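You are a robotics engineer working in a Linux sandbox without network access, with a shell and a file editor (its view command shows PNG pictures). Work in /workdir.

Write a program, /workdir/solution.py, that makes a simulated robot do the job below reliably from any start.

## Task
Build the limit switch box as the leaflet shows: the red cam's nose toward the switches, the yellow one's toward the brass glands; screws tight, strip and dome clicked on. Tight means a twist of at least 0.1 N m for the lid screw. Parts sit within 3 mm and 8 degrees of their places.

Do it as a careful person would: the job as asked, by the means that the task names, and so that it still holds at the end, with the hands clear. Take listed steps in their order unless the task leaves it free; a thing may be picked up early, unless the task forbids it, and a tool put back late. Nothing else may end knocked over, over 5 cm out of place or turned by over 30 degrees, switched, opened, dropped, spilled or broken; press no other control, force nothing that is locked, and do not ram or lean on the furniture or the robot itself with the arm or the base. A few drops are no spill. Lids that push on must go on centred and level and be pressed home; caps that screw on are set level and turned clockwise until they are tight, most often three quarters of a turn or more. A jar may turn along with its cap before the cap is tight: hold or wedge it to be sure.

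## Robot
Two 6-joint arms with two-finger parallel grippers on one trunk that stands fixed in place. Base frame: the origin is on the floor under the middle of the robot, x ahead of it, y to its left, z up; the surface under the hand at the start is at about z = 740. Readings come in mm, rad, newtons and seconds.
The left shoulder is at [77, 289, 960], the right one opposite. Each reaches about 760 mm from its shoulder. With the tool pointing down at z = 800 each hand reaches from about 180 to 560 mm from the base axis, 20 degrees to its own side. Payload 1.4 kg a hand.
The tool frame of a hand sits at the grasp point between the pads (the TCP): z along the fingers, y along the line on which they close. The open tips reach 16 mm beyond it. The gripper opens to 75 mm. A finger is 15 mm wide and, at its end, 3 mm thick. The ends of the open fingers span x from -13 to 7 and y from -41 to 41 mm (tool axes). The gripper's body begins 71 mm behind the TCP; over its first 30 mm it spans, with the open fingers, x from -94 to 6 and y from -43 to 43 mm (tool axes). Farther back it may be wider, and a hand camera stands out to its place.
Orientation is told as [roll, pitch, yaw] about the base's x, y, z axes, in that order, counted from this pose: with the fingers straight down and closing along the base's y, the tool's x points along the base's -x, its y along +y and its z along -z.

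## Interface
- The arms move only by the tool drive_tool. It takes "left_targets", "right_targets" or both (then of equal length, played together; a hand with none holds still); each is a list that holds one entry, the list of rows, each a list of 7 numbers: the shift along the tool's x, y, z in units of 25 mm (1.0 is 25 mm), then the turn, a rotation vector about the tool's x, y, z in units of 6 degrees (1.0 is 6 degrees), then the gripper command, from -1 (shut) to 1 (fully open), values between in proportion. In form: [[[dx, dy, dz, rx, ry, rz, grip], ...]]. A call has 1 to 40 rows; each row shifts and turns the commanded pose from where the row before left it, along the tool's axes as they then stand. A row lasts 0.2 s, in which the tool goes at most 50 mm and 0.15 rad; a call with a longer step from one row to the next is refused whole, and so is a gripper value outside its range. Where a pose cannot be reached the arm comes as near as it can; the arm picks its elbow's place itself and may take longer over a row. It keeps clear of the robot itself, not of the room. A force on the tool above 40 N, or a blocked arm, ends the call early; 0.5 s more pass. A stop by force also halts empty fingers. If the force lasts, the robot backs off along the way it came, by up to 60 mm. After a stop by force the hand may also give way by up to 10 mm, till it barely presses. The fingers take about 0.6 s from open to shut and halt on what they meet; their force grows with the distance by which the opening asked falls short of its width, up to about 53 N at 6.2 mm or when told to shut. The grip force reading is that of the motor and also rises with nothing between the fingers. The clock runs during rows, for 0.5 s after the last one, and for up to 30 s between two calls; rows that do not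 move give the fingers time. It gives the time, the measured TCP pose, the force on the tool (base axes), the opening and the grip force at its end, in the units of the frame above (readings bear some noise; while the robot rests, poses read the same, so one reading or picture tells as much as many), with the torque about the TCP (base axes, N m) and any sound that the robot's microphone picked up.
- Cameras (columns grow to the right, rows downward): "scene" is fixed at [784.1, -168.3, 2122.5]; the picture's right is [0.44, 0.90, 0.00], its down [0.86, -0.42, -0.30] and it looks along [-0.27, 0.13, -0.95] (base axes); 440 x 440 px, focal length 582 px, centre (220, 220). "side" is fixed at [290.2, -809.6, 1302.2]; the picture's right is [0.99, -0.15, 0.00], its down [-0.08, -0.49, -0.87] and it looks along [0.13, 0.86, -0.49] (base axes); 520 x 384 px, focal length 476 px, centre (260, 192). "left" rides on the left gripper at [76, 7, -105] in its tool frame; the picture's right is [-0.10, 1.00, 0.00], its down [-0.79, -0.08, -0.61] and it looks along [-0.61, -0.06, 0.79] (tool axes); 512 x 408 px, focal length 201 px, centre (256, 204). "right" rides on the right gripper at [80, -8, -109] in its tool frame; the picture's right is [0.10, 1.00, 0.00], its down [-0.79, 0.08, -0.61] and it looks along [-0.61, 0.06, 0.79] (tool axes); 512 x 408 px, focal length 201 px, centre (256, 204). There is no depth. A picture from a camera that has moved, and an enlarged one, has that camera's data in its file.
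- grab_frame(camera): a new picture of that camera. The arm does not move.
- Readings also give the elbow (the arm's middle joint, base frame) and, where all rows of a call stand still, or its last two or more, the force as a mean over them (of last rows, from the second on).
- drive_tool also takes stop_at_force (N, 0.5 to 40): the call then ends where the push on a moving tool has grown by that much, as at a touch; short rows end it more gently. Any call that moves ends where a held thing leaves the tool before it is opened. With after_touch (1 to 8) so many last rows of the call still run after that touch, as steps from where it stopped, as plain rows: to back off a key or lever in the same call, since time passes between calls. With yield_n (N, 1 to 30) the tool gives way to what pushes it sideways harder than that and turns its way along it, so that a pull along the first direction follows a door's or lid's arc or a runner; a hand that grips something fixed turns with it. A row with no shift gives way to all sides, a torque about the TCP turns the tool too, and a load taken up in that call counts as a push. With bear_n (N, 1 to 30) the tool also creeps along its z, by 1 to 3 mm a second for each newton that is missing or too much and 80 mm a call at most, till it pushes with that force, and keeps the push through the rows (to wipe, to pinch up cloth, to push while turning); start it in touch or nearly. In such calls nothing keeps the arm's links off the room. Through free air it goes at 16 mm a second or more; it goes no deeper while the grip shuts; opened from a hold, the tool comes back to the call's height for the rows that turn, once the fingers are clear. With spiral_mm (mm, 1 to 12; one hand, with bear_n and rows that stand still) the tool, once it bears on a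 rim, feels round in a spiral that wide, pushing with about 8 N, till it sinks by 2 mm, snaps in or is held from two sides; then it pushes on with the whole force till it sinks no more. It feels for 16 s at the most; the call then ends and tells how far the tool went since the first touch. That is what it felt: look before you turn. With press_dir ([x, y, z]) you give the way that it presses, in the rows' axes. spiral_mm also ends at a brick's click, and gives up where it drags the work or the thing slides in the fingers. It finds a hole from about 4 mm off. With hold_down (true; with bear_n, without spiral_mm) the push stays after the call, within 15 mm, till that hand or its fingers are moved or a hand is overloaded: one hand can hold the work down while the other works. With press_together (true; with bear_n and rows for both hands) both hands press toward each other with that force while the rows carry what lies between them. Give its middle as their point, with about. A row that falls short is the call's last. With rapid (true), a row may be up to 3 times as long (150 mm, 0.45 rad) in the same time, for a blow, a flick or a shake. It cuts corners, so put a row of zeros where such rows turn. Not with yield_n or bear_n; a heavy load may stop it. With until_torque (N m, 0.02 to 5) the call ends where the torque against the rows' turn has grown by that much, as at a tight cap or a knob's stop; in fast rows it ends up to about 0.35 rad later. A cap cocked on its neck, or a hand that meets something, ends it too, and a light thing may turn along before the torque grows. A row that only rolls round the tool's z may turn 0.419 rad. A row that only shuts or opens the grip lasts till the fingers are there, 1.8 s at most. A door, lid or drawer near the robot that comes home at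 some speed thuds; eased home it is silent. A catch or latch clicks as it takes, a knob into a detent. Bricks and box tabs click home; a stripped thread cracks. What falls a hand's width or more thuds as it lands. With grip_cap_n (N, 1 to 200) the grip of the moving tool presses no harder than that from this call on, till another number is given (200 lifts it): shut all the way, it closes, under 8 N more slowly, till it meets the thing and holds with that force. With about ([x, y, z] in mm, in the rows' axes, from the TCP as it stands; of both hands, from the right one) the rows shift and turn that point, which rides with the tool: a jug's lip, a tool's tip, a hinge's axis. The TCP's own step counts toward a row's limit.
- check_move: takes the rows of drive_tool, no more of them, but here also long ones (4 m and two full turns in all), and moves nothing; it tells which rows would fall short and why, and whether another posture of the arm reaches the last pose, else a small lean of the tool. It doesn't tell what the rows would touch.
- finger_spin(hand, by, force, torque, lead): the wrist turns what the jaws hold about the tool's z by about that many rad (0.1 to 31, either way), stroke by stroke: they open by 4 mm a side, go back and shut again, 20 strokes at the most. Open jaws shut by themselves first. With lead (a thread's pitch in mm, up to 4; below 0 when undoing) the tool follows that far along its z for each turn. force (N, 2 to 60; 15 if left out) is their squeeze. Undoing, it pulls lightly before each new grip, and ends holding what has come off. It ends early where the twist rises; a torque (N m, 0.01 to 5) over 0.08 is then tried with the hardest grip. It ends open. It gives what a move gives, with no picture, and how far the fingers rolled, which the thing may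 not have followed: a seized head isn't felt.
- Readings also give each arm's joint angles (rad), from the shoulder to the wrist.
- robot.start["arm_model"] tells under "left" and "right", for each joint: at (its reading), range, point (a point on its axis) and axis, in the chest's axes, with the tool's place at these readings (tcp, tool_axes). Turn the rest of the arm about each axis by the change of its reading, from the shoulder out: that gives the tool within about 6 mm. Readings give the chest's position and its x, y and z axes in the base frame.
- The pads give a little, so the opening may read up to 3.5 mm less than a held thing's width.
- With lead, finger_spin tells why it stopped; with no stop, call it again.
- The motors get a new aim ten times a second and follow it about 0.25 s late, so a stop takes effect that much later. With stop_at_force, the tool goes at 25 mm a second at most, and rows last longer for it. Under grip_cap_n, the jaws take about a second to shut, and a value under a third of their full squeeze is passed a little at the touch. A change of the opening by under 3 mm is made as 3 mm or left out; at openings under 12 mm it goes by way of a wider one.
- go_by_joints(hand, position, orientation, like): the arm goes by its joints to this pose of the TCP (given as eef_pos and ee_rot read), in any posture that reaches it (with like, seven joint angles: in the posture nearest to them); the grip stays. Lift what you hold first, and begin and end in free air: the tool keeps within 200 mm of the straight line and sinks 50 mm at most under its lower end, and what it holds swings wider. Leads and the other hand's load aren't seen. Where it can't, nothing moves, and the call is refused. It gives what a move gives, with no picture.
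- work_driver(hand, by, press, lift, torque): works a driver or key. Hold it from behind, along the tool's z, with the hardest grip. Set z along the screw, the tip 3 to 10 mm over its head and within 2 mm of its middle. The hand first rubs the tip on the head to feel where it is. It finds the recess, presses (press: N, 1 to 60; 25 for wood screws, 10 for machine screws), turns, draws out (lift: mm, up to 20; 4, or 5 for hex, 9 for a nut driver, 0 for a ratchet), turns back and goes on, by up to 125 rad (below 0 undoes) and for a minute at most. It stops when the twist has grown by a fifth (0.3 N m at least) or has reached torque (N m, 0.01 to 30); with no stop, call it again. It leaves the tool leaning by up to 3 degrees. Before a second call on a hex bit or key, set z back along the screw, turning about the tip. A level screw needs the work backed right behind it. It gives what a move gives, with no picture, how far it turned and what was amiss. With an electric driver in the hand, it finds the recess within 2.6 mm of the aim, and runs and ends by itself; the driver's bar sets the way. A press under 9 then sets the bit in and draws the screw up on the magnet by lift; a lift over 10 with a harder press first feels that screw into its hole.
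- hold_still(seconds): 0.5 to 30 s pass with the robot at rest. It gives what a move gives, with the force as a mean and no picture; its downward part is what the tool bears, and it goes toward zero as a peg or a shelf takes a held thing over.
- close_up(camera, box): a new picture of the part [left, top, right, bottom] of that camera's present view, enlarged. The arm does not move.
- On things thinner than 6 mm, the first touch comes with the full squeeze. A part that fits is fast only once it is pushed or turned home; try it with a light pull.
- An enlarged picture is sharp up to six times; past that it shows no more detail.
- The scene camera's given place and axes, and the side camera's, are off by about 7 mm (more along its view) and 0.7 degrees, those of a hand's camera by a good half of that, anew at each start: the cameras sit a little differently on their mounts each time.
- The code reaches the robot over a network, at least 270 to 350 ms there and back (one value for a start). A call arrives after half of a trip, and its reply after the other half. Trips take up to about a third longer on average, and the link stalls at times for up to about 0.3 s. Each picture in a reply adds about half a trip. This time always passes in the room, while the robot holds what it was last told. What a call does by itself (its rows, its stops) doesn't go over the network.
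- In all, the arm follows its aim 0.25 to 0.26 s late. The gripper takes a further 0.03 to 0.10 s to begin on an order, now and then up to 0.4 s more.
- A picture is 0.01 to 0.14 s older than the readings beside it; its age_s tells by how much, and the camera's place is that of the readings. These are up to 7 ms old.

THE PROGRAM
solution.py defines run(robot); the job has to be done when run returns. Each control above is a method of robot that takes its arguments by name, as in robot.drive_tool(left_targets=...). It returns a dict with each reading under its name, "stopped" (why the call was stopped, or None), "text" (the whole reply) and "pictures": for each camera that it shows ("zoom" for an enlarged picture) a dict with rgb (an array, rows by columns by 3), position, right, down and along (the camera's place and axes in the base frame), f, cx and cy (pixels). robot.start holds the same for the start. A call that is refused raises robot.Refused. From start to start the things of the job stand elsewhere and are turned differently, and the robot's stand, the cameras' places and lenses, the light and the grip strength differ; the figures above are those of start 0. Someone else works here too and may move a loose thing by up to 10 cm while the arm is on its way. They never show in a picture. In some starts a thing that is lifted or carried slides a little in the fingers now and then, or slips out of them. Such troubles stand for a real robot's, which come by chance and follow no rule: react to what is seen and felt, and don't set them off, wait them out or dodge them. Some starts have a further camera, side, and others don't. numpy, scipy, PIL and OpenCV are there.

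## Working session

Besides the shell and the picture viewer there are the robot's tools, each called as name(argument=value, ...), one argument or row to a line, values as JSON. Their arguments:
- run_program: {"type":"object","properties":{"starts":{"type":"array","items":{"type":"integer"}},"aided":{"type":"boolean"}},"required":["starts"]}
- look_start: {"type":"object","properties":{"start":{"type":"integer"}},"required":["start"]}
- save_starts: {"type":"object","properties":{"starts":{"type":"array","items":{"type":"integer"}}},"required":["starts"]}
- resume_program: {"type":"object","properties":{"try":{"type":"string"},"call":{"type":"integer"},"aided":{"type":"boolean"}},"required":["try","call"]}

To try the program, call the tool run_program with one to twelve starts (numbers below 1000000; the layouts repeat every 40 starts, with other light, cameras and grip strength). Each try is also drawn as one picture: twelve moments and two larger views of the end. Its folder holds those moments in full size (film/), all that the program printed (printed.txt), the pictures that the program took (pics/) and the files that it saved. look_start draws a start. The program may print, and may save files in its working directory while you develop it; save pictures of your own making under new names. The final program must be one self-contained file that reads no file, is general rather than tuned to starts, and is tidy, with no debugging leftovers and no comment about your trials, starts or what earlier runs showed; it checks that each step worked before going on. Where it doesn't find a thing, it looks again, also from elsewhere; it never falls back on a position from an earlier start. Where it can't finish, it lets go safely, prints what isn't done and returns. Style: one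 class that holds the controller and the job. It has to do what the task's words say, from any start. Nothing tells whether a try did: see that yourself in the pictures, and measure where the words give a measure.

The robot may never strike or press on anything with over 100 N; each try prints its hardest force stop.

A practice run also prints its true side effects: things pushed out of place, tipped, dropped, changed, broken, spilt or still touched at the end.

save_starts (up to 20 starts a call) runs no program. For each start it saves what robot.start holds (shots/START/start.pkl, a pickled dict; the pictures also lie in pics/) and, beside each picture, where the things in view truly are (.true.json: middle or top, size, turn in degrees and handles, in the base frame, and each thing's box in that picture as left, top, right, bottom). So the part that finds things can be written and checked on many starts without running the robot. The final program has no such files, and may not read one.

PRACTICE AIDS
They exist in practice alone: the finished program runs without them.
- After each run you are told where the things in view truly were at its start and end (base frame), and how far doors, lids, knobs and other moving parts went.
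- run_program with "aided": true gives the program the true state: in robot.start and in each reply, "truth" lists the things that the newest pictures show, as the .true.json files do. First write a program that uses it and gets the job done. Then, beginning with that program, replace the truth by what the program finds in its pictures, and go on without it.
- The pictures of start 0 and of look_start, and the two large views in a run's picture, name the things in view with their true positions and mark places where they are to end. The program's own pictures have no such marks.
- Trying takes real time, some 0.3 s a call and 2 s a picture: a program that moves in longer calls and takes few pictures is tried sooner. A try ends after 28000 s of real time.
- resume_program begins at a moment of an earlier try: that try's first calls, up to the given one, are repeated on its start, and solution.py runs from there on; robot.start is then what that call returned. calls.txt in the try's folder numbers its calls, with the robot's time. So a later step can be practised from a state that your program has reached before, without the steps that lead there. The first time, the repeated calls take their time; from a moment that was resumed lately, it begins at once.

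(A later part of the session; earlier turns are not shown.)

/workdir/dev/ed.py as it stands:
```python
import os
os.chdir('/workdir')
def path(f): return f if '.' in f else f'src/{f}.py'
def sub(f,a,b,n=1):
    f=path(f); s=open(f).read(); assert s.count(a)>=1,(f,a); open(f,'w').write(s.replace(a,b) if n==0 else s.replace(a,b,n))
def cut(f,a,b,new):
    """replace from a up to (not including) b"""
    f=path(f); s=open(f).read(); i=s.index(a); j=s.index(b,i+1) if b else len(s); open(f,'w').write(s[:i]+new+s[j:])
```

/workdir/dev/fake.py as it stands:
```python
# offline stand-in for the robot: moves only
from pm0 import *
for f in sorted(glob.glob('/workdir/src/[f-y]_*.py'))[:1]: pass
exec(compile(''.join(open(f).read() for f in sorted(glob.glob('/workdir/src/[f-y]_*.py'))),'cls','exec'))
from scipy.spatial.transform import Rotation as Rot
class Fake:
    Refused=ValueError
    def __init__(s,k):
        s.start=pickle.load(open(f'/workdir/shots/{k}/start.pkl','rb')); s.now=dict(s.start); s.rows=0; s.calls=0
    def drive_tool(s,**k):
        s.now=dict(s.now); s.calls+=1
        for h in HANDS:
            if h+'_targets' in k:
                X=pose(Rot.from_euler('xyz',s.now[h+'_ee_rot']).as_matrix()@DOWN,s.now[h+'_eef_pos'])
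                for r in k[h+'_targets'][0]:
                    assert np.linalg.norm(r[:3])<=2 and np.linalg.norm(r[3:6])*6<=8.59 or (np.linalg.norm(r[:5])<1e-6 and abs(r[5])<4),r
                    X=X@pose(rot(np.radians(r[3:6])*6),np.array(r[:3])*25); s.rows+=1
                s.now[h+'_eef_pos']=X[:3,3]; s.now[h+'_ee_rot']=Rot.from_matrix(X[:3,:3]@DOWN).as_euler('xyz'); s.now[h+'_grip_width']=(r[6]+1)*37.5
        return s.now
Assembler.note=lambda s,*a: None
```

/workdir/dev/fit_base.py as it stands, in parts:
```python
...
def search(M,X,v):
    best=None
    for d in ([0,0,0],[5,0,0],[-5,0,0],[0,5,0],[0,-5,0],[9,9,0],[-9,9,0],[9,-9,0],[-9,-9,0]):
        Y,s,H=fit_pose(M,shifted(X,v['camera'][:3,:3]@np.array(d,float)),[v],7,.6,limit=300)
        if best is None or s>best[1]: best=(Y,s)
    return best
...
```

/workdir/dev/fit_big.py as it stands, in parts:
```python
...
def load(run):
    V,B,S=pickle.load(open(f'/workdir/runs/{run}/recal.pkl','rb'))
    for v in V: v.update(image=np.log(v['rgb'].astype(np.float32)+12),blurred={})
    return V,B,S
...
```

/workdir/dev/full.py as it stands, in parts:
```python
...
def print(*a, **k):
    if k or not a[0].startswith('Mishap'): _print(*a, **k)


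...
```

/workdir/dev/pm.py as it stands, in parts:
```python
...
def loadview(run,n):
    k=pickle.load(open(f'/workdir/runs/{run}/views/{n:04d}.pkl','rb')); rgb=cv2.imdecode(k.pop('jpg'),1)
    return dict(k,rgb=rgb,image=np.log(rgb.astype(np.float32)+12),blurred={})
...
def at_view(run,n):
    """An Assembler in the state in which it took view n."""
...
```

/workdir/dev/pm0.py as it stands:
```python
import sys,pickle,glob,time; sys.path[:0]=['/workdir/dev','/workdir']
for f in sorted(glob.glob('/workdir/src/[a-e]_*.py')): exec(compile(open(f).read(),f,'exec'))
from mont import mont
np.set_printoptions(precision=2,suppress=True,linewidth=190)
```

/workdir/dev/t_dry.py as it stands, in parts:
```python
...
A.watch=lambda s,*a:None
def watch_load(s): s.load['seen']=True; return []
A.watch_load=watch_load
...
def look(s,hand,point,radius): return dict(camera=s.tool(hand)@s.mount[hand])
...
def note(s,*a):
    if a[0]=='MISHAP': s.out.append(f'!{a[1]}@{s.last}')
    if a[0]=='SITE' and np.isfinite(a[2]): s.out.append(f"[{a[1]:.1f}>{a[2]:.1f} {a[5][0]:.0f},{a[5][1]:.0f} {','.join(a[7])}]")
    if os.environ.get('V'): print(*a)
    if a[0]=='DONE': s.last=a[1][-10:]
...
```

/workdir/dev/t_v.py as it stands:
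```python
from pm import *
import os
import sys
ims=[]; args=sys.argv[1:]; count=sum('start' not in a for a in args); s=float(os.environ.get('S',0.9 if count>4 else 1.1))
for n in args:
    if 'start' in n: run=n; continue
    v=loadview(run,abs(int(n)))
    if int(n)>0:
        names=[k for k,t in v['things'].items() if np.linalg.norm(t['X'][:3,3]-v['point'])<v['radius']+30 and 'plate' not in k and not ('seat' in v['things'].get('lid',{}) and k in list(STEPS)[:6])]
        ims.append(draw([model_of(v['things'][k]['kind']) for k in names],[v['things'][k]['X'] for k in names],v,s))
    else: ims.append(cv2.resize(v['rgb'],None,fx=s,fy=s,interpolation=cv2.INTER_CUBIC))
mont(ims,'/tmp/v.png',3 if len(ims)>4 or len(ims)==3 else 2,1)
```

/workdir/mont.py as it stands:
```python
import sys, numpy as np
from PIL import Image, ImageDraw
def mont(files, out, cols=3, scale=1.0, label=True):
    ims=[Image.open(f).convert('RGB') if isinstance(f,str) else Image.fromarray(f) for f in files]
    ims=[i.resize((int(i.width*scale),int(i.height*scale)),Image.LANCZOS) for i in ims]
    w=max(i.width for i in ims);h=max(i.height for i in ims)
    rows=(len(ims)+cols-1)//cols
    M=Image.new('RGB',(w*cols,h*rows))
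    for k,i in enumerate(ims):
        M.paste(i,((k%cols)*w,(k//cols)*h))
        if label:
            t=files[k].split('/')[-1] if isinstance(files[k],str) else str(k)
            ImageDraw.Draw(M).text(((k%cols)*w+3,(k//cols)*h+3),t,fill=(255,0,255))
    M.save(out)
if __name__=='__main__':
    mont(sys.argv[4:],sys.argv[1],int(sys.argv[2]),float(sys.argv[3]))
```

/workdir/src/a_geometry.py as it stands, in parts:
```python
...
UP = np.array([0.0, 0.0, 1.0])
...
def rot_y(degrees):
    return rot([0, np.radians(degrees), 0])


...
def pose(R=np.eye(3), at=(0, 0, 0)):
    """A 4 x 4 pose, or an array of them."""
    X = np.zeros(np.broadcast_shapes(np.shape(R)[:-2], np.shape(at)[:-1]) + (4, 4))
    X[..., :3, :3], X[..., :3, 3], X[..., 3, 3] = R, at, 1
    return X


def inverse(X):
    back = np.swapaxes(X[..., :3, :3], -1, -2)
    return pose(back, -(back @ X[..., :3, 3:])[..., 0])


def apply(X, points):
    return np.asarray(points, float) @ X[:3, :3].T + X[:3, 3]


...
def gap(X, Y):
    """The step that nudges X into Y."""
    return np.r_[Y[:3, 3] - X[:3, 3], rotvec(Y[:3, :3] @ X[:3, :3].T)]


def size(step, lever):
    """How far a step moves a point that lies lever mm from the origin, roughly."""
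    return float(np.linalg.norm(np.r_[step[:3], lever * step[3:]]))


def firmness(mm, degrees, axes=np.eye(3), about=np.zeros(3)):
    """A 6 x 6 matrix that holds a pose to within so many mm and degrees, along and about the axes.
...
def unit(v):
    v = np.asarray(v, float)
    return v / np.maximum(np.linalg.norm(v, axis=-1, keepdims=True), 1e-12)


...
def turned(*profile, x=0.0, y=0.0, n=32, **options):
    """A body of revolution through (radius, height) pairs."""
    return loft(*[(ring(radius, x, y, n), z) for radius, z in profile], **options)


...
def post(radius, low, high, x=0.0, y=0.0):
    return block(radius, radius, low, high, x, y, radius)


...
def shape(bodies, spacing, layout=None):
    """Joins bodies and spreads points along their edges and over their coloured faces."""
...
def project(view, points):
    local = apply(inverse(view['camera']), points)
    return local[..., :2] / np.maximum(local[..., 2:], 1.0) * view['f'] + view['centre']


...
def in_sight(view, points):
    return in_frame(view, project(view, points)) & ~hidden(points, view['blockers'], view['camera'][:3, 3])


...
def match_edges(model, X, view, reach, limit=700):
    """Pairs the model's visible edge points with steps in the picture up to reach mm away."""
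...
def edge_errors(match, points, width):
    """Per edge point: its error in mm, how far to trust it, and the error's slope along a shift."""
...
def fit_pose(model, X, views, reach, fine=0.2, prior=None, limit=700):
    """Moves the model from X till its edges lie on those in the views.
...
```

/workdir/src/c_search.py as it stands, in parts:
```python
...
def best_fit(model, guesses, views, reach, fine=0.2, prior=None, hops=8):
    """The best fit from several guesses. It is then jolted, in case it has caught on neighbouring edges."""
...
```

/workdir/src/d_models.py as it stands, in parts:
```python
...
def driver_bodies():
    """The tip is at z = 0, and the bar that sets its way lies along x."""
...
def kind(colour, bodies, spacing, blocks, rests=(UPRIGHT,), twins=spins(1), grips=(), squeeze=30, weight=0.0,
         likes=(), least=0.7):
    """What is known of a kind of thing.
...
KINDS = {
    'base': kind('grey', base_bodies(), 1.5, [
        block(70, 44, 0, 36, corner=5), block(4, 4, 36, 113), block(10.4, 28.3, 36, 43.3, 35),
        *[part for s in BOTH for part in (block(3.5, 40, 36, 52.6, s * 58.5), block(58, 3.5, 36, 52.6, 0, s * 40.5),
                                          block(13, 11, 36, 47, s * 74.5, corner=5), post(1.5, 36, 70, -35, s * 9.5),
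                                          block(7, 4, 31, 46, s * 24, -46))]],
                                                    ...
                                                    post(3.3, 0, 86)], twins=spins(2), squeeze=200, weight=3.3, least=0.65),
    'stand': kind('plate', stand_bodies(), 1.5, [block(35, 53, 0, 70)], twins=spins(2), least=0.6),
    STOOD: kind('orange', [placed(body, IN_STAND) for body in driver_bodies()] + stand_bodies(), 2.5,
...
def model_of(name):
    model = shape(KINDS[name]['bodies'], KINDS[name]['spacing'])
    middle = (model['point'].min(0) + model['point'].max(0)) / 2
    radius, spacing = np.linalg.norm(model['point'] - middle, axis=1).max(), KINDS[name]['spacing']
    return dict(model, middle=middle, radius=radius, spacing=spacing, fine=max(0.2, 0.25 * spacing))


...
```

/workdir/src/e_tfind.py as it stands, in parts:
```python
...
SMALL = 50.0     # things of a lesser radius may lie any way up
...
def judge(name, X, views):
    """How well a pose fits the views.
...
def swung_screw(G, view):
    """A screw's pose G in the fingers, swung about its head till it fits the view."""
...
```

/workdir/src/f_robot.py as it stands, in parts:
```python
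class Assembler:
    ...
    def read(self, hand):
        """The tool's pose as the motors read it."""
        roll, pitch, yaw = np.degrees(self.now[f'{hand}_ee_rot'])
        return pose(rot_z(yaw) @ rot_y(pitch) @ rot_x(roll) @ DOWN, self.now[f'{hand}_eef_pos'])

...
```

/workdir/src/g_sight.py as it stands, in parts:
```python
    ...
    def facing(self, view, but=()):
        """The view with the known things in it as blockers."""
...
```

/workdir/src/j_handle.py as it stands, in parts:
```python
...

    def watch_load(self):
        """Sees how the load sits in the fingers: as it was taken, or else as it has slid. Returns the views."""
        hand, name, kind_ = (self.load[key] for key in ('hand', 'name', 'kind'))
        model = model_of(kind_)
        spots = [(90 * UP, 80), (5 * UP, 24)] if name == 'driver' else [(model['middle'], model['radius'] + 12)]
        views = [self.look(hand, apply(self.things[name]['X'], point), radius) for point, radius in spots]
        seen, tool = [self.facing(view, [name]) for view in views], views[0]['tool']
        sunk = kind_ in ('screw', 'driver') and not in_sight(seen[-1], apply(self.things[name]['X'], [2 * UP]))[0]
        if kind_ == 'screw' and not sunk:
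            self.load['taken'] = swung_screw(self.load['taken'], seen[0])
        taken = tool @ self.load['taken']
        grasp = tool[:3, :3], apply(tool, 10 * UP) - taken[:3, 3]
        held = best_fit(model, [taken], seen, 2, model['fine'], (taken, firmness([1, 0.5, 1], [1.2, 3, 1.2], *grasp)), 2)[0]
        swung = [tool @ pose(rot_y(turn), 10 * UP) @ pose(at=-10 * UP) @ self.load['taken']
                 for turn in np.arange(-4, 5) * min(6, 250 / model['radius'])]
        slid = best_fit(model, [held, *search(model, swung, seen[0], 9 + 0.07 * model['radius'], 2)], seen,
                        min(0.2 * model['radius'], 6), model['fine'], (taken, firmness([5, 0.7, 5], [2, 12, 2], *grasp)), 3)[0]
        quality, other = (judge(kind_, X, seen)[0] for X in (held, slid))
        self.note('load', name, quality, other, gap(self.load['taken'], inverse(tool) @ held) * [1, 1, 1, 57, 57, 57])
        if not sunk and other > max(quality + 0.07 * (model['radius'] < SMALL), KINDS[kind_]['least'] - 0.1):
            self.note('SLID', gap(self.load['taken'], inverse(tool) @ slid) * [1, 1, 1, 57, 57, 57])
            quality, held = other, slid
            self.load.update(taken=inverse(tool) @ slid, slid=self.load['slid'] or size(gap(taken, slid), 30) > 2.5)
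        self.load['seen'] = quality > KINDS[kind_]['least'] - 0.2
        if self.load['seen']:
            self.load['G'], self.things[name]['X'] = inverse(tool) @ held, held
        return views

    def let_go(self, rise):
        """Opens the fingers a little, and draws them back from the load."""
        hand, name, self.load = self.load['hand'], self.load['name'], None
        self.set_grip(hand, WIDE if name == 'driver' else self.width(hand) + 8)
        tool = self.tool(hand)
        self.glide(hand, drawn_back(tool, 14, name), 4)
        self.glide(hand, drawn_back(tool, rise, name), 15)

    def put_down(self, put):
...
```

View /tmp/v.png

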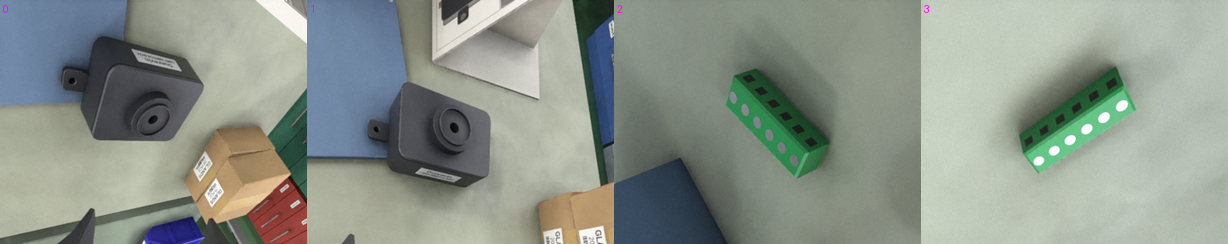

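```bash
cd /workdir/dev; export OMP_NUM_THREADS=1 OPENBLAS_NUM_THREADS=1; cat > t_a.py <<'E'
import glob,re
import numpy as np
n=lambda s:[float(x) for x in re.findall(r'-?\d+\.?\d*',s)]
tot=0
for f in sorted(glob.glob('../runs/04[235]_start*/log.txt')):
    L=open(f).read().split('\n'); out=[]
    for a,b in zip(L,L[1:]):
        if 'load driver' in a:
            tot+=1
            if 'SLID' in b:
                q=n(a.split('driver')[1]); s=n(b.split('SLID')[1])
                if np.linalg.norm(s[:3])>2.5: out.append('%d:%.2f>%.2f x%.0f z%.0f'%(n(a)[0],q[0],q[1],s[0],s[2]))
    if out: print(f[8:-8],' | '.join(out))
print(tot)
E
python3 t_a.py; python3 t_v.py 045_start105 789 790 793 794 043_start104 775 776; sed -n '/^def judge/,/^def /p' ../src/e_tfind.py; sed -n '/^def driver_bodies/,/^def stand/p' ../src/d_models.py; sed -n '/^def best_fit/,$p' ../src/c_search.py
```

```text
042_start81 661:0.97>0.98 x4 z-0 | 733:0.92>0.95 x-3 z3
042_start82 620:0.95>0.96 x2 z-1 | 702:0.90>0.92 x-3 z3
042_start83 789:0.65>0.68 x-9 z17 | 797:0.74>0.77 x15 z-3 | 827:0.68>0.99 x-8 z-3
042_start84 747:0.83>0.88 x-4 z2 | 750:0.88>0.89 x4 z-2
042_start85 678:0.91>0.91 x3 z-1
042_start87 692:0.76>0.85 x7 z-3 | 701:0.71>0.81 x-3 z9 | 705:0.83>0.84 x2 z-2
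042_start88 869:0.78>0.81 x-6 z4 | 873:0.94>0.94 x7 z-5
042_start91 723:0.91>1.00 x3 z0 | 732:0.85>1.00 x-0 z7 | 751:0.94>0.96 x2 z-2 | 805:0.94>0.95 x-3 z2
043_start100 761:0.98>1.08 x2 z3 | 815:0.91>0.94 x2 z-2 | 840:1.05>1.05 x-2 z2
043_start101 607:0.91>0.99 x4 z-1 | 667:0.81>0.98 x-4 z12 | 704:0.91>0.92 x2 z-2
043_start102 797:0.97>0.97 x2 z-2 | 801:0.99>0.99 x-2 z2
043_start104 772:0.73>0.75 x-10 z11 | 825:0.78>0.82 x0 z-4 | 884:0.85>0.87 x7 z-4
043_start93 637:0.98>0.98 x3 z-2 | 650:0.88>0.89 x-3 z2 | 698:0.94>0.96 x5 z-4 | 720:0.91>0.92 x-3 z2
043_start94 875:0.91>0.91 x3 z-2 | 906:0.85>0.99 x-3 z3
043_start96 648:0.91>0.93 x2 z-2 | 657:0.87>0.91 x-2 z2
043_start97 822:0.76>0.91 x2 z10
043_start98 770:0.91>0.91 x2 z-2 | 874:0.79>0.87 x0 z5
043_start99 828:0.98>0.98 x-3 z1 | 831:0.86>0.98 x-2 z7
045_start105 790:0.83>0.84 x-5 z3 | 890:0.79>0.79 x9 z-6 | 894:0.86>0.87 x-2 z1
045_start106 732:0.81>0.89 x4 z0 | 822:0.66>0.88 x1 z27 | 856:0.79>0.90 x-0 z8
045_start107 763:0.96>0.96 x2 z-2 | 792:0.82>0.86 x-2 z2 | 797:0.88>0.90 x3 z-3 | 838:0.80>0.88 x1 z4
045_start108 767:0.91>0.91 x3 z-2 | 826:0.86>0.87 x1 z3
045_start109 652:0.99>0.99 x3 z-1 | 741:0.95>0.95 x2 z-2 | 767:0.92>0.93 x-2 z3
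045_start110 676:0.94>0.94 x-3 z2 | 695:0.96>0.97 x5 z-3 | 727:0.96>0.99 x-4 z2 | 731:0.92>0.98 x0 z5
045_start111 679:0.87>0.87 x2 z-3 | 735:0.76>0.87 x0 z4 | 775:0.81>0.84 x2 z5
045_start113 656:0.95>0.95 x3 z-2 | 712:0.86>0.87 x-3 z2 | 724:0.88>0.89 x4 z-3 | 728:0.86>0.90 x-2 z2 | 736:0.89>0.91 x2 z-2
045_start114 648:0.88>1.03 x1 z7 | 734:0.94>0.94 x-1 z4
045_start115 755:0.89>0.92 x-2 z2
735
def judge(name, X, views):
    """How well a pose fits the views.

    First its quality, about 1 for a good fit: the share of its edges and colours that are found.
    Then its evidence, for choosing between poses of one thing: how much of the pictures it explains.
    """
    model, marks = model_of(name), []
    for view in views:
        match = match_edges(model, X, view, 3 * model['fine'], 250)
        if match:
            points = apply(X, model['point'][match['index']])
            found = edge_errors(match, points, 1.5 * model['fine'])[3]
            along = model['tangent'][match['index']] @ X[:3, :3].T
            length = match['weight'] * np.linalg.norm(cross(along, unit(points - view['camera'][:3, 3])), axis=1)
            length *= model['spacing'] * match['stride'] / (10 * model['radius'])
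            shown = in_sight(view, apply(X, model['point'][::len(model['point']) // 60])).mean()
            colours = 0.3 * colour_match(model, X, view)
            marks.append((found @ length / length.sum() + colours, (found - 0.4) @ length + colours * shown, shown))
    if not marks:
        return 0.0, -1.0
    quality, evidence, shown = np.array(marks).T
    return quality @ shown / (shown.sum() + 1e-6) * min(1.0, 0.4 + shown.max()), evidence.sum() / len(views)


def recognise(name, view, place, reach):
def driver_bodies():
    """The tip is at z = 0, and the bar that sets its way lies along x."""
    end = [(5.2, 0.06), (3, 0.8), (0.8, 3), (0, 6)]
    levels = [(inset, 112 + z) for inset, z in end] + [(inset, 220 - z) for inset, z in end[::-1]]
    return [loft(*[(rect(21 - inset, 21 - inset, corner=6 - inset), z) for inset, z in levels], colour='orange'),
            turned((1, -0.4), (3, 6), (3, 12), n=16, weight=5.0), turned((3, 12), (3, 24), (3.3, 26), (3.3, 86), n=16),
            turned((6.2, 86), (14.5, 94), (14.5, 112)), prism(rect(31, 4), 98.5, 107, weight=0.0),
            *[mark(rect(13, 32, 0, 158), 21, 'black', at=pose(rot_z(turn) @ rot_x(90))) for turn in (0, 180)]]


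def stand_bodies():
def best_fit(model, guesses, views, reach, fine=0.2, prior=None, hops=8):
    """The best fit from several guesses. It is then jolted, in case it has caught on neighbouring edges."""
    def rough(X, far):
        X, score, H = fit_pose(model, X, views, far, 2.5 * fine, prior, 200)
        strain = gap(X, prior[0]) @ prior[1] @ gap(X, prior[0]) if prior else 0
        return X, score - 0.004 * strain, H

    X, score, H = max((rough(X, reach) for X in guesses), key=lambda fit: fit[1])
    dice = np.random.default_rng(0)
    levers = np.r_[1, 1, 1, np.full(3, np.sqrt(np.var(model['point'], 0).sum()))]
    for hop in range(hops if score > 0 else 0):
        firm, ways = np.linalg.eigh(H / np.outer(levers, levers))
        jolt = ways @ (dice.normal(size=6) / np.sqrt(firm / firm[-1] + 0.04)) / levers * reach / 5
        X, score, H = max((X, score, H), rough(nudged(X, jolt), reach * 0.6), key=lambda fit: fit[1])
    return fit_pose(model, X, views, 5 * fine, fine, prior)


def visible_spots(model, X, view, limit=200):
    """Indices of the model's coloured spots that the view shows."""
    eye = apply(inverse(X), view['camera'][:3, 3])
    index = np.flatnonzero((unit(eye - model['spot']) * model['facing']).sum(1) > 0.2)
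    index = index[in_frame(view, project(view, apply(X, model['spot'][index])))]
    index = index[::len(index) // (2 * limit) + 1]
    faces = np.vstack([model['faces'], apply(inverse(X), view['blockers'])])
    return index[~hidden(model['spot'][index], faces, eye)]


def colour_match(model, X, view):
    """The share of the model's visible spots that have their colour in the view."""
    index = visible_spots(model, X, view)
    u, v = np.round(project(view, apply(X, model['spot'][index]))).astype(int).T
    colours = model['colour'][index]
    return sum(likeness(view, colour)[v, u][colours == colour].sum() for colour in set(colours)) / max(len(index), 1)
```

View /tmp/v.png

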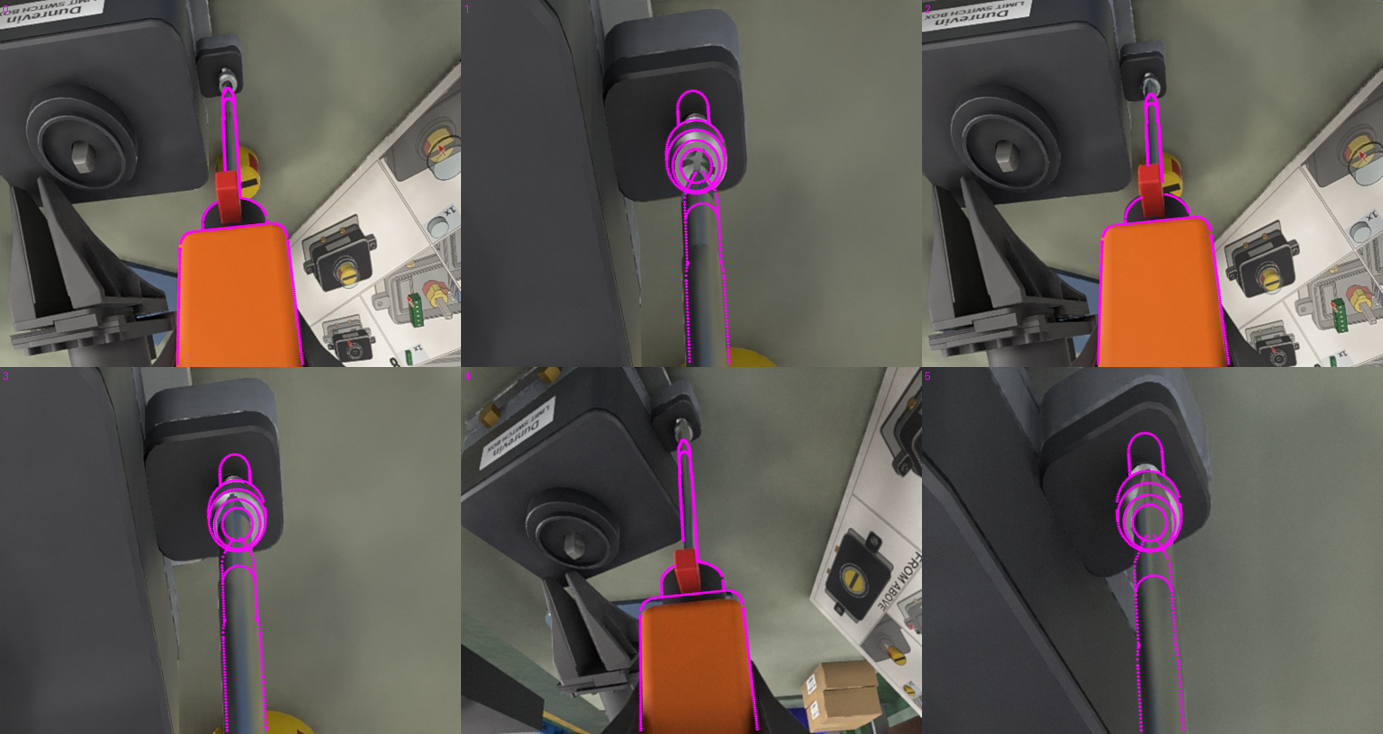

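```bash
cd /workdir/dev; export OMP_NUM_THREADS=1 OPENBLAS_NUM_THREADS=1; sed -n '/^def match_edges/,/^def firmness/p' ../src/a_geometry.py | head -90; sed -n '/^def swung_screw/,/^def /p' ../src/e_tfind.py
```

```text
def match_edges(model, X, view, reach, limit=700):
    """Pairs the model's visible edge points with steps in the picture up to reach mm away."""
    index, stride = visible_edges(model, X, view, limit)
    if len(index) < 4:
        return None
    points = apply(X, model['point'][index])
    pixels = project(view, points)
    along = project(view, points + model['tangent'][index] @ X[:3, :3].T * 0.1) - pixels
    normals = unit(along)[:, ::-1] * [-1, 1]
    scale = view['f'] / np.median(apply(inverse(view['camera']), points)[:, 2])
    offsets, strength = find_steps(view, pixels, normals, max(reach * scale, 3))
    return dict(view=view, index=index, stride=stride, normals=normals, scale=scale, strength=strength,
                weight=model['weight'][index], steps=(pixels * normals).sum(1)[:, None] + offsets)


def edge_errors(match, points, width):
    """Per edge point: its error in mm, how far to trust it, and the error's slope along a shift."""
    view, normals = match['view'], match['normals']
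    local = apply(inverse(view['camera']), points)
    flat = local[:, :2] / local[:, 2:]
    errors = (match['steps'] - ((flat * view['f'] + view['centre']) * normals).sum(1)[:, None]) / match['scale']
    width = max(width, 0.7 / match['scale'])
    likely = match['strength'] * np.exp(-0.5 * (errors / width) ** 2)
    total = likely.sum(1) + 1e-9
    slope = np.c_[normals, -(normals * flat).sum(1)] * (view['f'] / match['scale'] / local[:, 2:])
    return ((likely * errors).sum(1) / total, total / (total + 0.15) * match['weight'] / width ** 2,
            slope @ view['camera'][:3, :3].T, likely.max(1))


def fit_pose(model, X, views, reach, fine=0.2, prior=None, limit=700):
    """Moves the model from X till its edges lie on those in the views.

    prior is a pose and a 6 x 6 firmness that holds the fit near it. Returns the pose, the share
    of the edges that found a match, and the firmness of the result.
    """
    width, score, H = reach / 2, 0.0, np.zeros((6, 6))
    damping = np.diag([1, 1, 1] + 3 * [np.var(model['point'], 0).sum()])
    while True:
        matches = [m for m in (match_edges(model, X, v, 2.5 * width, limit) for v in views) if m]
        if not matches:
            return X, 0.0, np.zeros((6, 6))
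        for shrink in (1.0, 0.85, 0.7, 0.6) if width > fine else (1.0,) * 4:
            H, g, found, count = np.zeros((6, 6)), np.zeros(6), 0.0, 0.0
            for match in matches:
                points = apply(X, model['point'][match['index']])
                error, trust, slope, quality = edge_errors(match, points, max(width * shrink, fine))
                J = np.c_[slope, cross(points - X[:3, 3], slope)]
                trust = trust * min(1.0, 60 / len(trust))
                H += (J.T * trust) @ J
                g += (J.T * trust) @ error
                found += quality @ match['weight']
                count += match['weight'].sum()
            firm = H + damping * 0.02 / width ** 2
            if prior is not None:
                firm, g = firm + prior[1], g + prior[1] @ gap(X, prior[0])
            X, score = nudged(X, np.linalg.solve(firm, g)), found / count
        if width <= fine:
            return X, score, H
        width = max(width * 0.5, fine)
def swung_screw(G, view):
    """A screw's pose G in the fingers, swung about its head till it fits the view."""
    model, tool = model_of('screw'), view['tool']

    def fit(X):
        X = fit_pose(model, X, [view], 2, model['fine'], (X, firmness([1, 0.5, 1], [2, 4, 2], tool[:3, :3], HEAD * X[:3, 2])))[0]
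        lean = leaning(inverse(tool) @ X)
        return sum(judge('screw', X, [view])) - min(0.01 * abs(lean - leaning(G)), 0.1), lean

    return leant(G, max(fit(tool @ leant(G, leaning(G) + turn)) for turn in range(-119, 120, 7))[1])


def identify(name, X, views):
```

```bash
cd /workdir/dev; export OMP_NUM_THREADS=1 OPENBLAS_NUM_THREADS=1; cat > t_a.py <<'E'
from pm import *
tip=shape(driver_bodies()[1:2],0.25); tip2=shape([turned((1,-0.4),(3,6),n=16)],0.25)
def share(m,X,v,w=0.3):
    match=match_edges(m,X,v,0.8,400)
    if not match: return 0
    return edge_errors(match,apply(X,m['point'][match['index']]),w)[3].mean()
for run,n in (('045_start105',790),('045_start105',794),('045_start105',798),('045_start105',775),('043_start104',768),('043_start104',772),('043_start104',776)):
    a,v=at_view(run,n); v0=loadview(run,n-1); seen=[a.facing(w,['driver']) for w in (v0,v)]
    X0=v['tool']@a.load['G']; model=model_of('driver'); ray=unit(apply(X0,112*UP)-v['camera'][:3,3]); out=[]
    for d in range(-12,13,3):
        # tip moves by d mm along its image line, turning about the body's lower end
        s=np.sign(apply(inverse(X0),v['camera'][:3,3])[0])
        X=X0@pose(rot_y(s*d*0.25),150*UP)@pose(at=-150*UP)
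        Y=fit_pose(model,X,seen,1,0.2,(X,firmness(2,1.5)))[0]
        out.append((d,judge('driver',Y,seen)[0],share(tip2,Y,seen[1]),project(v,Y[:3,3])[1]))
    print(run,n,' '.join('%d:%.2f/%.2f@%d'%o for o in out))
E
python3 t_a.py; python3 t_v.py 045_start105 -790 -794 -798 043_start104 -768 -772 -776
```

```text
045_start105 790 -12:0.71/0.43@143 -9:0.80/0.49@162 -6:0.77/0.45@169 -3:0.79/0.41@180 0:0.84/0.68@197 3:0.83/0.47@208 6:0.82/0.32@216 9:0.81/0.29@231 12:0.84/0.26@244
045_start105 794 -12:0.88/0.69@149 -9:0.86/0.53@152 -6:0.85/0.37@165 -3:0.80/0.31@179 0:0.79/0.28@197 3:0.75/0.24@207 6:0.74/0.26@217 9:0.64/0.17@228 12:0.65/0.21@238
045_start105 798 -12:0.88/0.68@148 -9:0.89/0.68@148 -6:0.86/0.46@164 -3:0.82/0.32@172 0:0.83/0.00@197 3:0.79/0.00@212 6:0.79/0.00@219 9:0.74/0.33@231 12:0.71/0.34@241
045_start105 775 -12:0.62/0.02@151 -9:0.76/0.08@168 -6:0.74/0.08@169 -3:0.81/0.06@181 0:0.90/0.64@197 3:0.87/0.50@208 6:0.83/0.26@221 9:0.81/0.29@234 12:0.74/0.32@246
043_start104 768 -12:0.62/0.13@115 -9:0.66/0.17@131 -6:0.71/0.14@143 -3:0.72/0.14@148 0:0.80/0.18@162 3:0.89/0.59@182 6:0.89/0.59@183 9:0.84/0.41@199 12:0.81/0.35@213
043_start104 772 -12:0.66/0.27@136 -9:0.69/0.24@154 -6:0.74/0.19@168 -3:0.72/0.21@172 0:0.73/0.38@189 3:0.75/0.35@204 6:0.76/0.28@209 9:0.72/0.27@222 12:0.71/0.26@240
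043_start104 776 -12:0.67/0.36@138 -9:0.67/0.34@144 -6:0.61/0.29@161 -3:0.63/0.26@177 0:0.67/0.26@195 3:0.69/0.29@210 6:0.61/0.29@221 9:0.62/0.30@233 12:0.60/0.28@237
```

View /tmp/v.png

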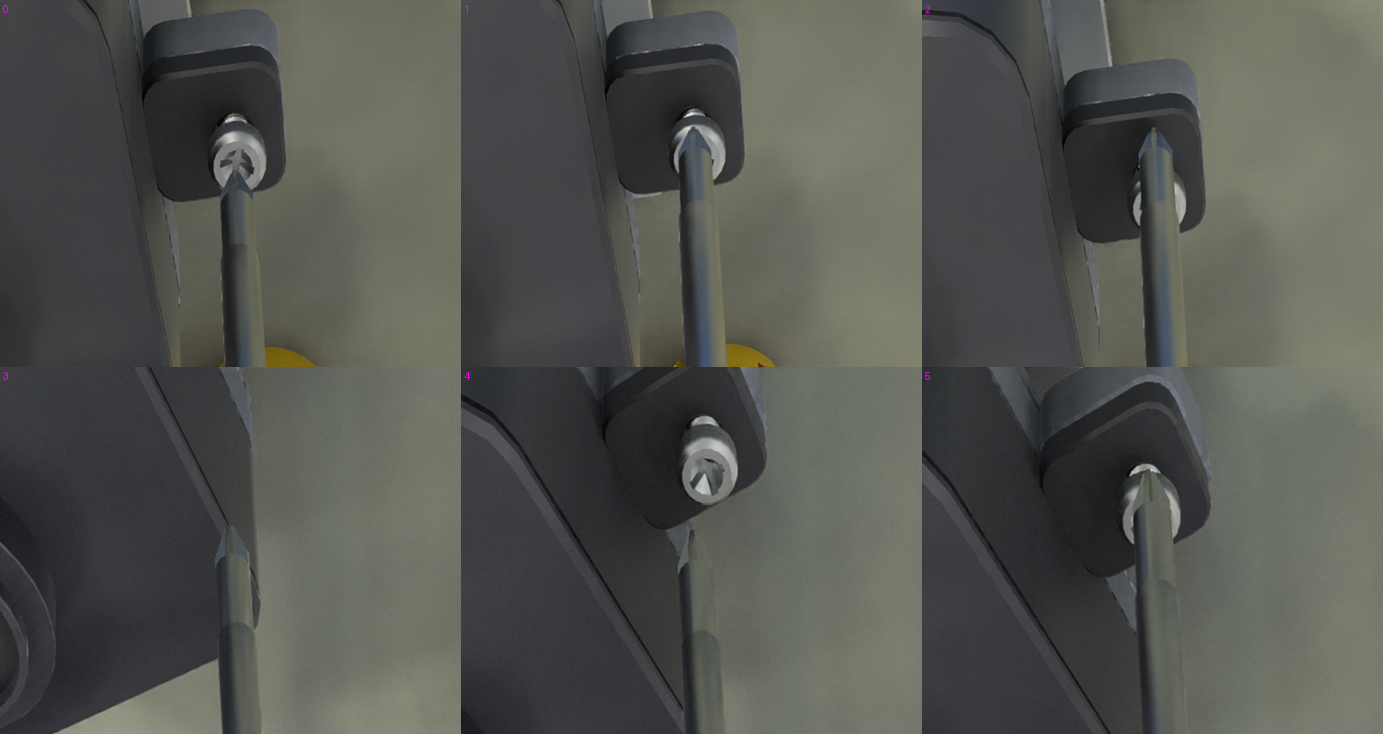

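```bash
cd /workdir/dev; export OMP_NUM_THREADS=1 OPENBLAS_NUM_THREADS=1; cat > e_tmp.py <<'E'
from ed import *
sub('d_models',"    'stand': kind(","    'bit': kind('grey', [turned((1, -0.4), (3, 6), n=16)], 0.25, [post(3, 0, 6)]),\n    'stand': kind(")
sub('e_tfind','def identify(','''def swung_driver(X, views):
    """Fits of the driver that are swung about its grip from X. Its body looks much the same in all of them."""
    guesses = [X @ pose(rot_y(turn), 150 * UP) @ pose(at=-150 * UP) for turn in np.linspace(-3, 3, 9)]
    return [fit_pose(model_of('driver'), guess, views, 1, prior=(guess, firmness(2, 1.5)))[0] for guess in guesses]


def identify(''')
cut('j_handle','    def watch_load','    def let_go','''    def watch_load(self):
        """Sees how the load sits in the fingers: as it was taken, or else as it has slid. Returns the views."""
        hand, name, kind_ = (self.load[key] for key in ('hand', 'name', 'kind'))
        model = model_of(kind_)
        spots = [(90 * UP, 80), (5 * UP, 24)] if name == 'driver' else [(model['middle'], model['radius'] + 12)]
        views = [self.look(hand, apply(self.things[name]['X'], point), radius) for point, radius in spots]
        seen, tool = [self.facing(view, [name]) for view in views], views[0]['tool']
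        sunk = kind_ in ('screw', 'driver') and not in_sight(seen[-1], apply(self.things[name]['X'], [2 * UP]))[0]
        bit_shows = name == 'driver' and not sunk
        if kind_ == 'screw' and not sunk:
            self.load['taken'] = swung_screw(self.load['taken'], seen[0])

        def merit(X):
            return judge(kind_, X, seen)[0] + (0.3 * judge('bit', X, seen[1:])[0] - 0.1 if bit_shows else 0)

        taken = tool @ self.load['taken']
        grasp = tool[:3, :3], apply(tool, 10 * UP) - taken[:3, 3]
        held = best_fit(model, [taken], seen, 2, model['fine'], (taken, firmness([1, 0.5, 1], [1.2, 3, 1.2], *grasp)), 2)[0]
        swung = [tool @ pose(rot_y(turn), 10 * UP) @ pose(at=-10 * UP) @ self.load['taken']
                 for turn in np.arange(-4, 5) * min(6, 250 / model['radius'])]
        slid = best_fit(model, [held, *search(model, swung, seen[0], 9 + 0.07 * model['radius'], 2)], seen,
                        min(0.2 * model['radius'], 6), model['fine'], (taken, firmness([5, 0.7, 5], [2, 12, 2], *grasp)), 3)[0]
        if bit_shows:
            slid = max([slid, *swung_driver(slid, seen), *swung_driver(held, seen)], key=merit)
        quality, other = merit(held), merit(slid)
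        self.note('load', name, quality, other, gap(self.load['taken'], inverse(tool) @ held) * [1, 1, 1, 57, 57, 57])
        if not sunk and other > max(quality + 0.07 * (model['radius'] < SMALL) + 0.04 * bit_shows, KINDS[kind_]['least'] - 0.1):
            self.note('SLID', gap(self.load['taken'], inverse(tool) @ slid) * [1, 1, 1, 57, 57, 57])
            quality, held = other, slid
            self.load.update(taken=inverse(tool) @ slid, slid=self.load['slid'] or size(gap(taken, slid), 30) > 2.5)
        self.load['seen'] = quality > KINDS[kind_]['least'] - 0.2
        if self.load['seen']:
            self.load['G'], self.things[name]['X'] = inverse(tool) @ held, held
        return views

''')
E
python3 e_tmp.py; cat > t_drv.py <<'E'
from pm import *
import sys,re,time
num=lambda s:[float(x) for x in re.findall(r'-?\d+\.?\d*',s)]
for run in sys.argv[1:]:
    L=open(f'/workdir/runs/{run}/log.txt').read().split('\n'); load=None; out=[]; t=time.time(); c=0
    for i,l in enumerate(L):
        if 'grip driver' in l: load=None
        if 'DRIVING' in l: name=' '.join(l.split('DRIVING')[1].split()[:2])
        if 'STATE tighten_the_second' in l: break
        if 'load driver' in l:
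            n=int(num(l)[0]); a,v=at_view(run,n); vs=[loadview(run,n-1),v]
            if load: a.load=load; a.things['driver']['X']=v['tool']@load['G']
            a.look=lambda *k: vs.pop(0); notes=[]; a.note=lambda *k: notes.append(k)
            type(a).__mro__[-2].watch_load(a) if 0 else RealWatch(a); load=a.load; c+=1
            if notes[-1][0]=='SLID' and np.linalg.norm(notes[-1][1][:3])>2.5: out.append('%d:%.2f>%.2f x%.0f z%.0f'%(n,*notes[0][2:4],*notes[-1][1][[0,2]]))
            nxt=[m for m in L[i+1:i+6] if 'SLID' not in m and ' box ' not in m and 'heard' not in m]
            if 'OFFSET' in nxt[0] and 'running' in nxt[1]:
                B=loadview(run,n+1); old=B['tool']@B['load']['G']; d=(a.things['driver']['X'][:3,3]-old[:3,3])@a.things['base']['X'][:3,:3]; o=np.array(num(nxt[0].split('OFFSET')[1])[:3])
                out.append('[%.1f,%.1f > %.1f,%.1f]'%(np.hypot(*o[:2]),o[2],np.hypot(*(o+d)[:2]),(o+d)[2]))
    print(run[-3:],' '.join(out),'%.1fs'%((time.time()-t)/max(c,1)),flush=True)
E
grep -n "watch_load\|^from\|^exec\|^class" fake.py t_dry.py | head; sed -i 's/type(a).__mro__\[-2\].watch_load(a) if 0 else RealWatch(a)/a.watch_load()/' t_drv.py; (timeout 500 python3 t_drv.py 045_start105 042_start83 042_start87 042_start88 045_start106 045_start110 045_start113 > /tmp/A.txt 2>&1 &); timeout 500 python3 t_drv.py 043_start104 043_start95 043_start93 043_start101 043_start99 042_start84 045_start107 > /tmp/B.txt 2>&1; sleep 20; cat /tmp/A.txt /tmp/B.txt
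```

```text
fake.py:2:from pm0 import *
fake.py:4:exec(compile(''.join(open(f).read() for f in sorted(glob.glob('/workdir/src/[f-y]_*.py'))),'cls','exec'))
fake.py:5:from scipy.spatial.transform import Rotation as Rot
fake.py:6:class Fake:
t_dry.py:2:from t_lay import *
t_dry.py:19:def watch_load(s): s.load['seen']=True; return []
t_dry.py:20:A.watch_load=watch_load
105 [1.0,-4.8 > 8.6,-4.1] [1.2,-4.3 > 6.3,-3.8] [1.8,0.8 > 1.9,0.9] [2.4,1.8 > 2.3,1.7] 0.8s
t83 [0.2,0.8 > 2.9,1.2] 789:0.78>0.92 x3 z8 [2.9,-3.4 > 1.2,2.9] 0.8s
t87 692:0.75>0.91 x7 z-3 701:0.73>0.84 x-3 z10 705:0.85>0.90 x3 z-3 [0.5,0.9 > 0.5,0.9] [0.7,0.3 > 0.3,0.5] 0.8s
t88 [2.9,2.1 > 2.9,2.1] [2.0,0.6 > 2.1,0.7] 0.8s
106 732:0.88>0.98 x4 z0 757:0.85>0.92 x3 z-3 [3.4,2.1 > 3.4,2.1] 822:0.72>0.94 x-2 z30 [2.3,-0.5 > 2.8,-0.4] 0.7s
110 647:0.97>1.04 x2 z-2 [0.3,1.5 > 2.6,1.6] [2.2,1.1 > 2.4,1.6] 0.7s
113 [2.6,1.3 > 2.2,1.2] 736:0.93>0.99 x5 z-3 [3.0,2.2 > 3.1,2.3] 0.8s
104 [3.2,1.9 > 3.3,2.1] [1.6,-4.9 > 11.6,-1.8] [0.9,-3.7 > 9.1,-4.6] [3.0,-0.1 > 3.0,-0.0] 0.8s
t95 [2.7,0.2 > 2.7,0.2] [2.6,1.2 > 2.6,1.2] [2.2,-2.1 > 2.4,-2.0] 0.7s
t93 647:0.89>0.99 x3 z-1 [2.0,1.2 > 2.3,0.7] 694:0.93>0.98 x4 z-2 [2.2,0.9 > 2.2,0.8] 0.7s
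101 607:0.98>1.07 x4 z-1 [0.4,1.3 > 0.4,1.3] 667:0.87>1.05 x-2 z11 [1.7,0.6 > 0.2,0.5] 0.7s
t99 [0.9,0.7 > 0.9,0.7] 781:1.01>1.05 x-1 z3 835:0.95>0.99 x-2 z6 [1.9,1.2 > 1.8,1.2] 0.7s
t84 747:0.81>0.91 x-2 z2 [1.9,0.6 > 1.5,0.6] [0.8,0.7 > 0.7,0.5] 0.7s
107 772:0.85>0.98 x2 z-2 [3.5,2.0 > 3.5,2.1] 838:0.86>0.94 x1 z4 [3.2,1.0 > 0.7,1.1] 0.8s
```

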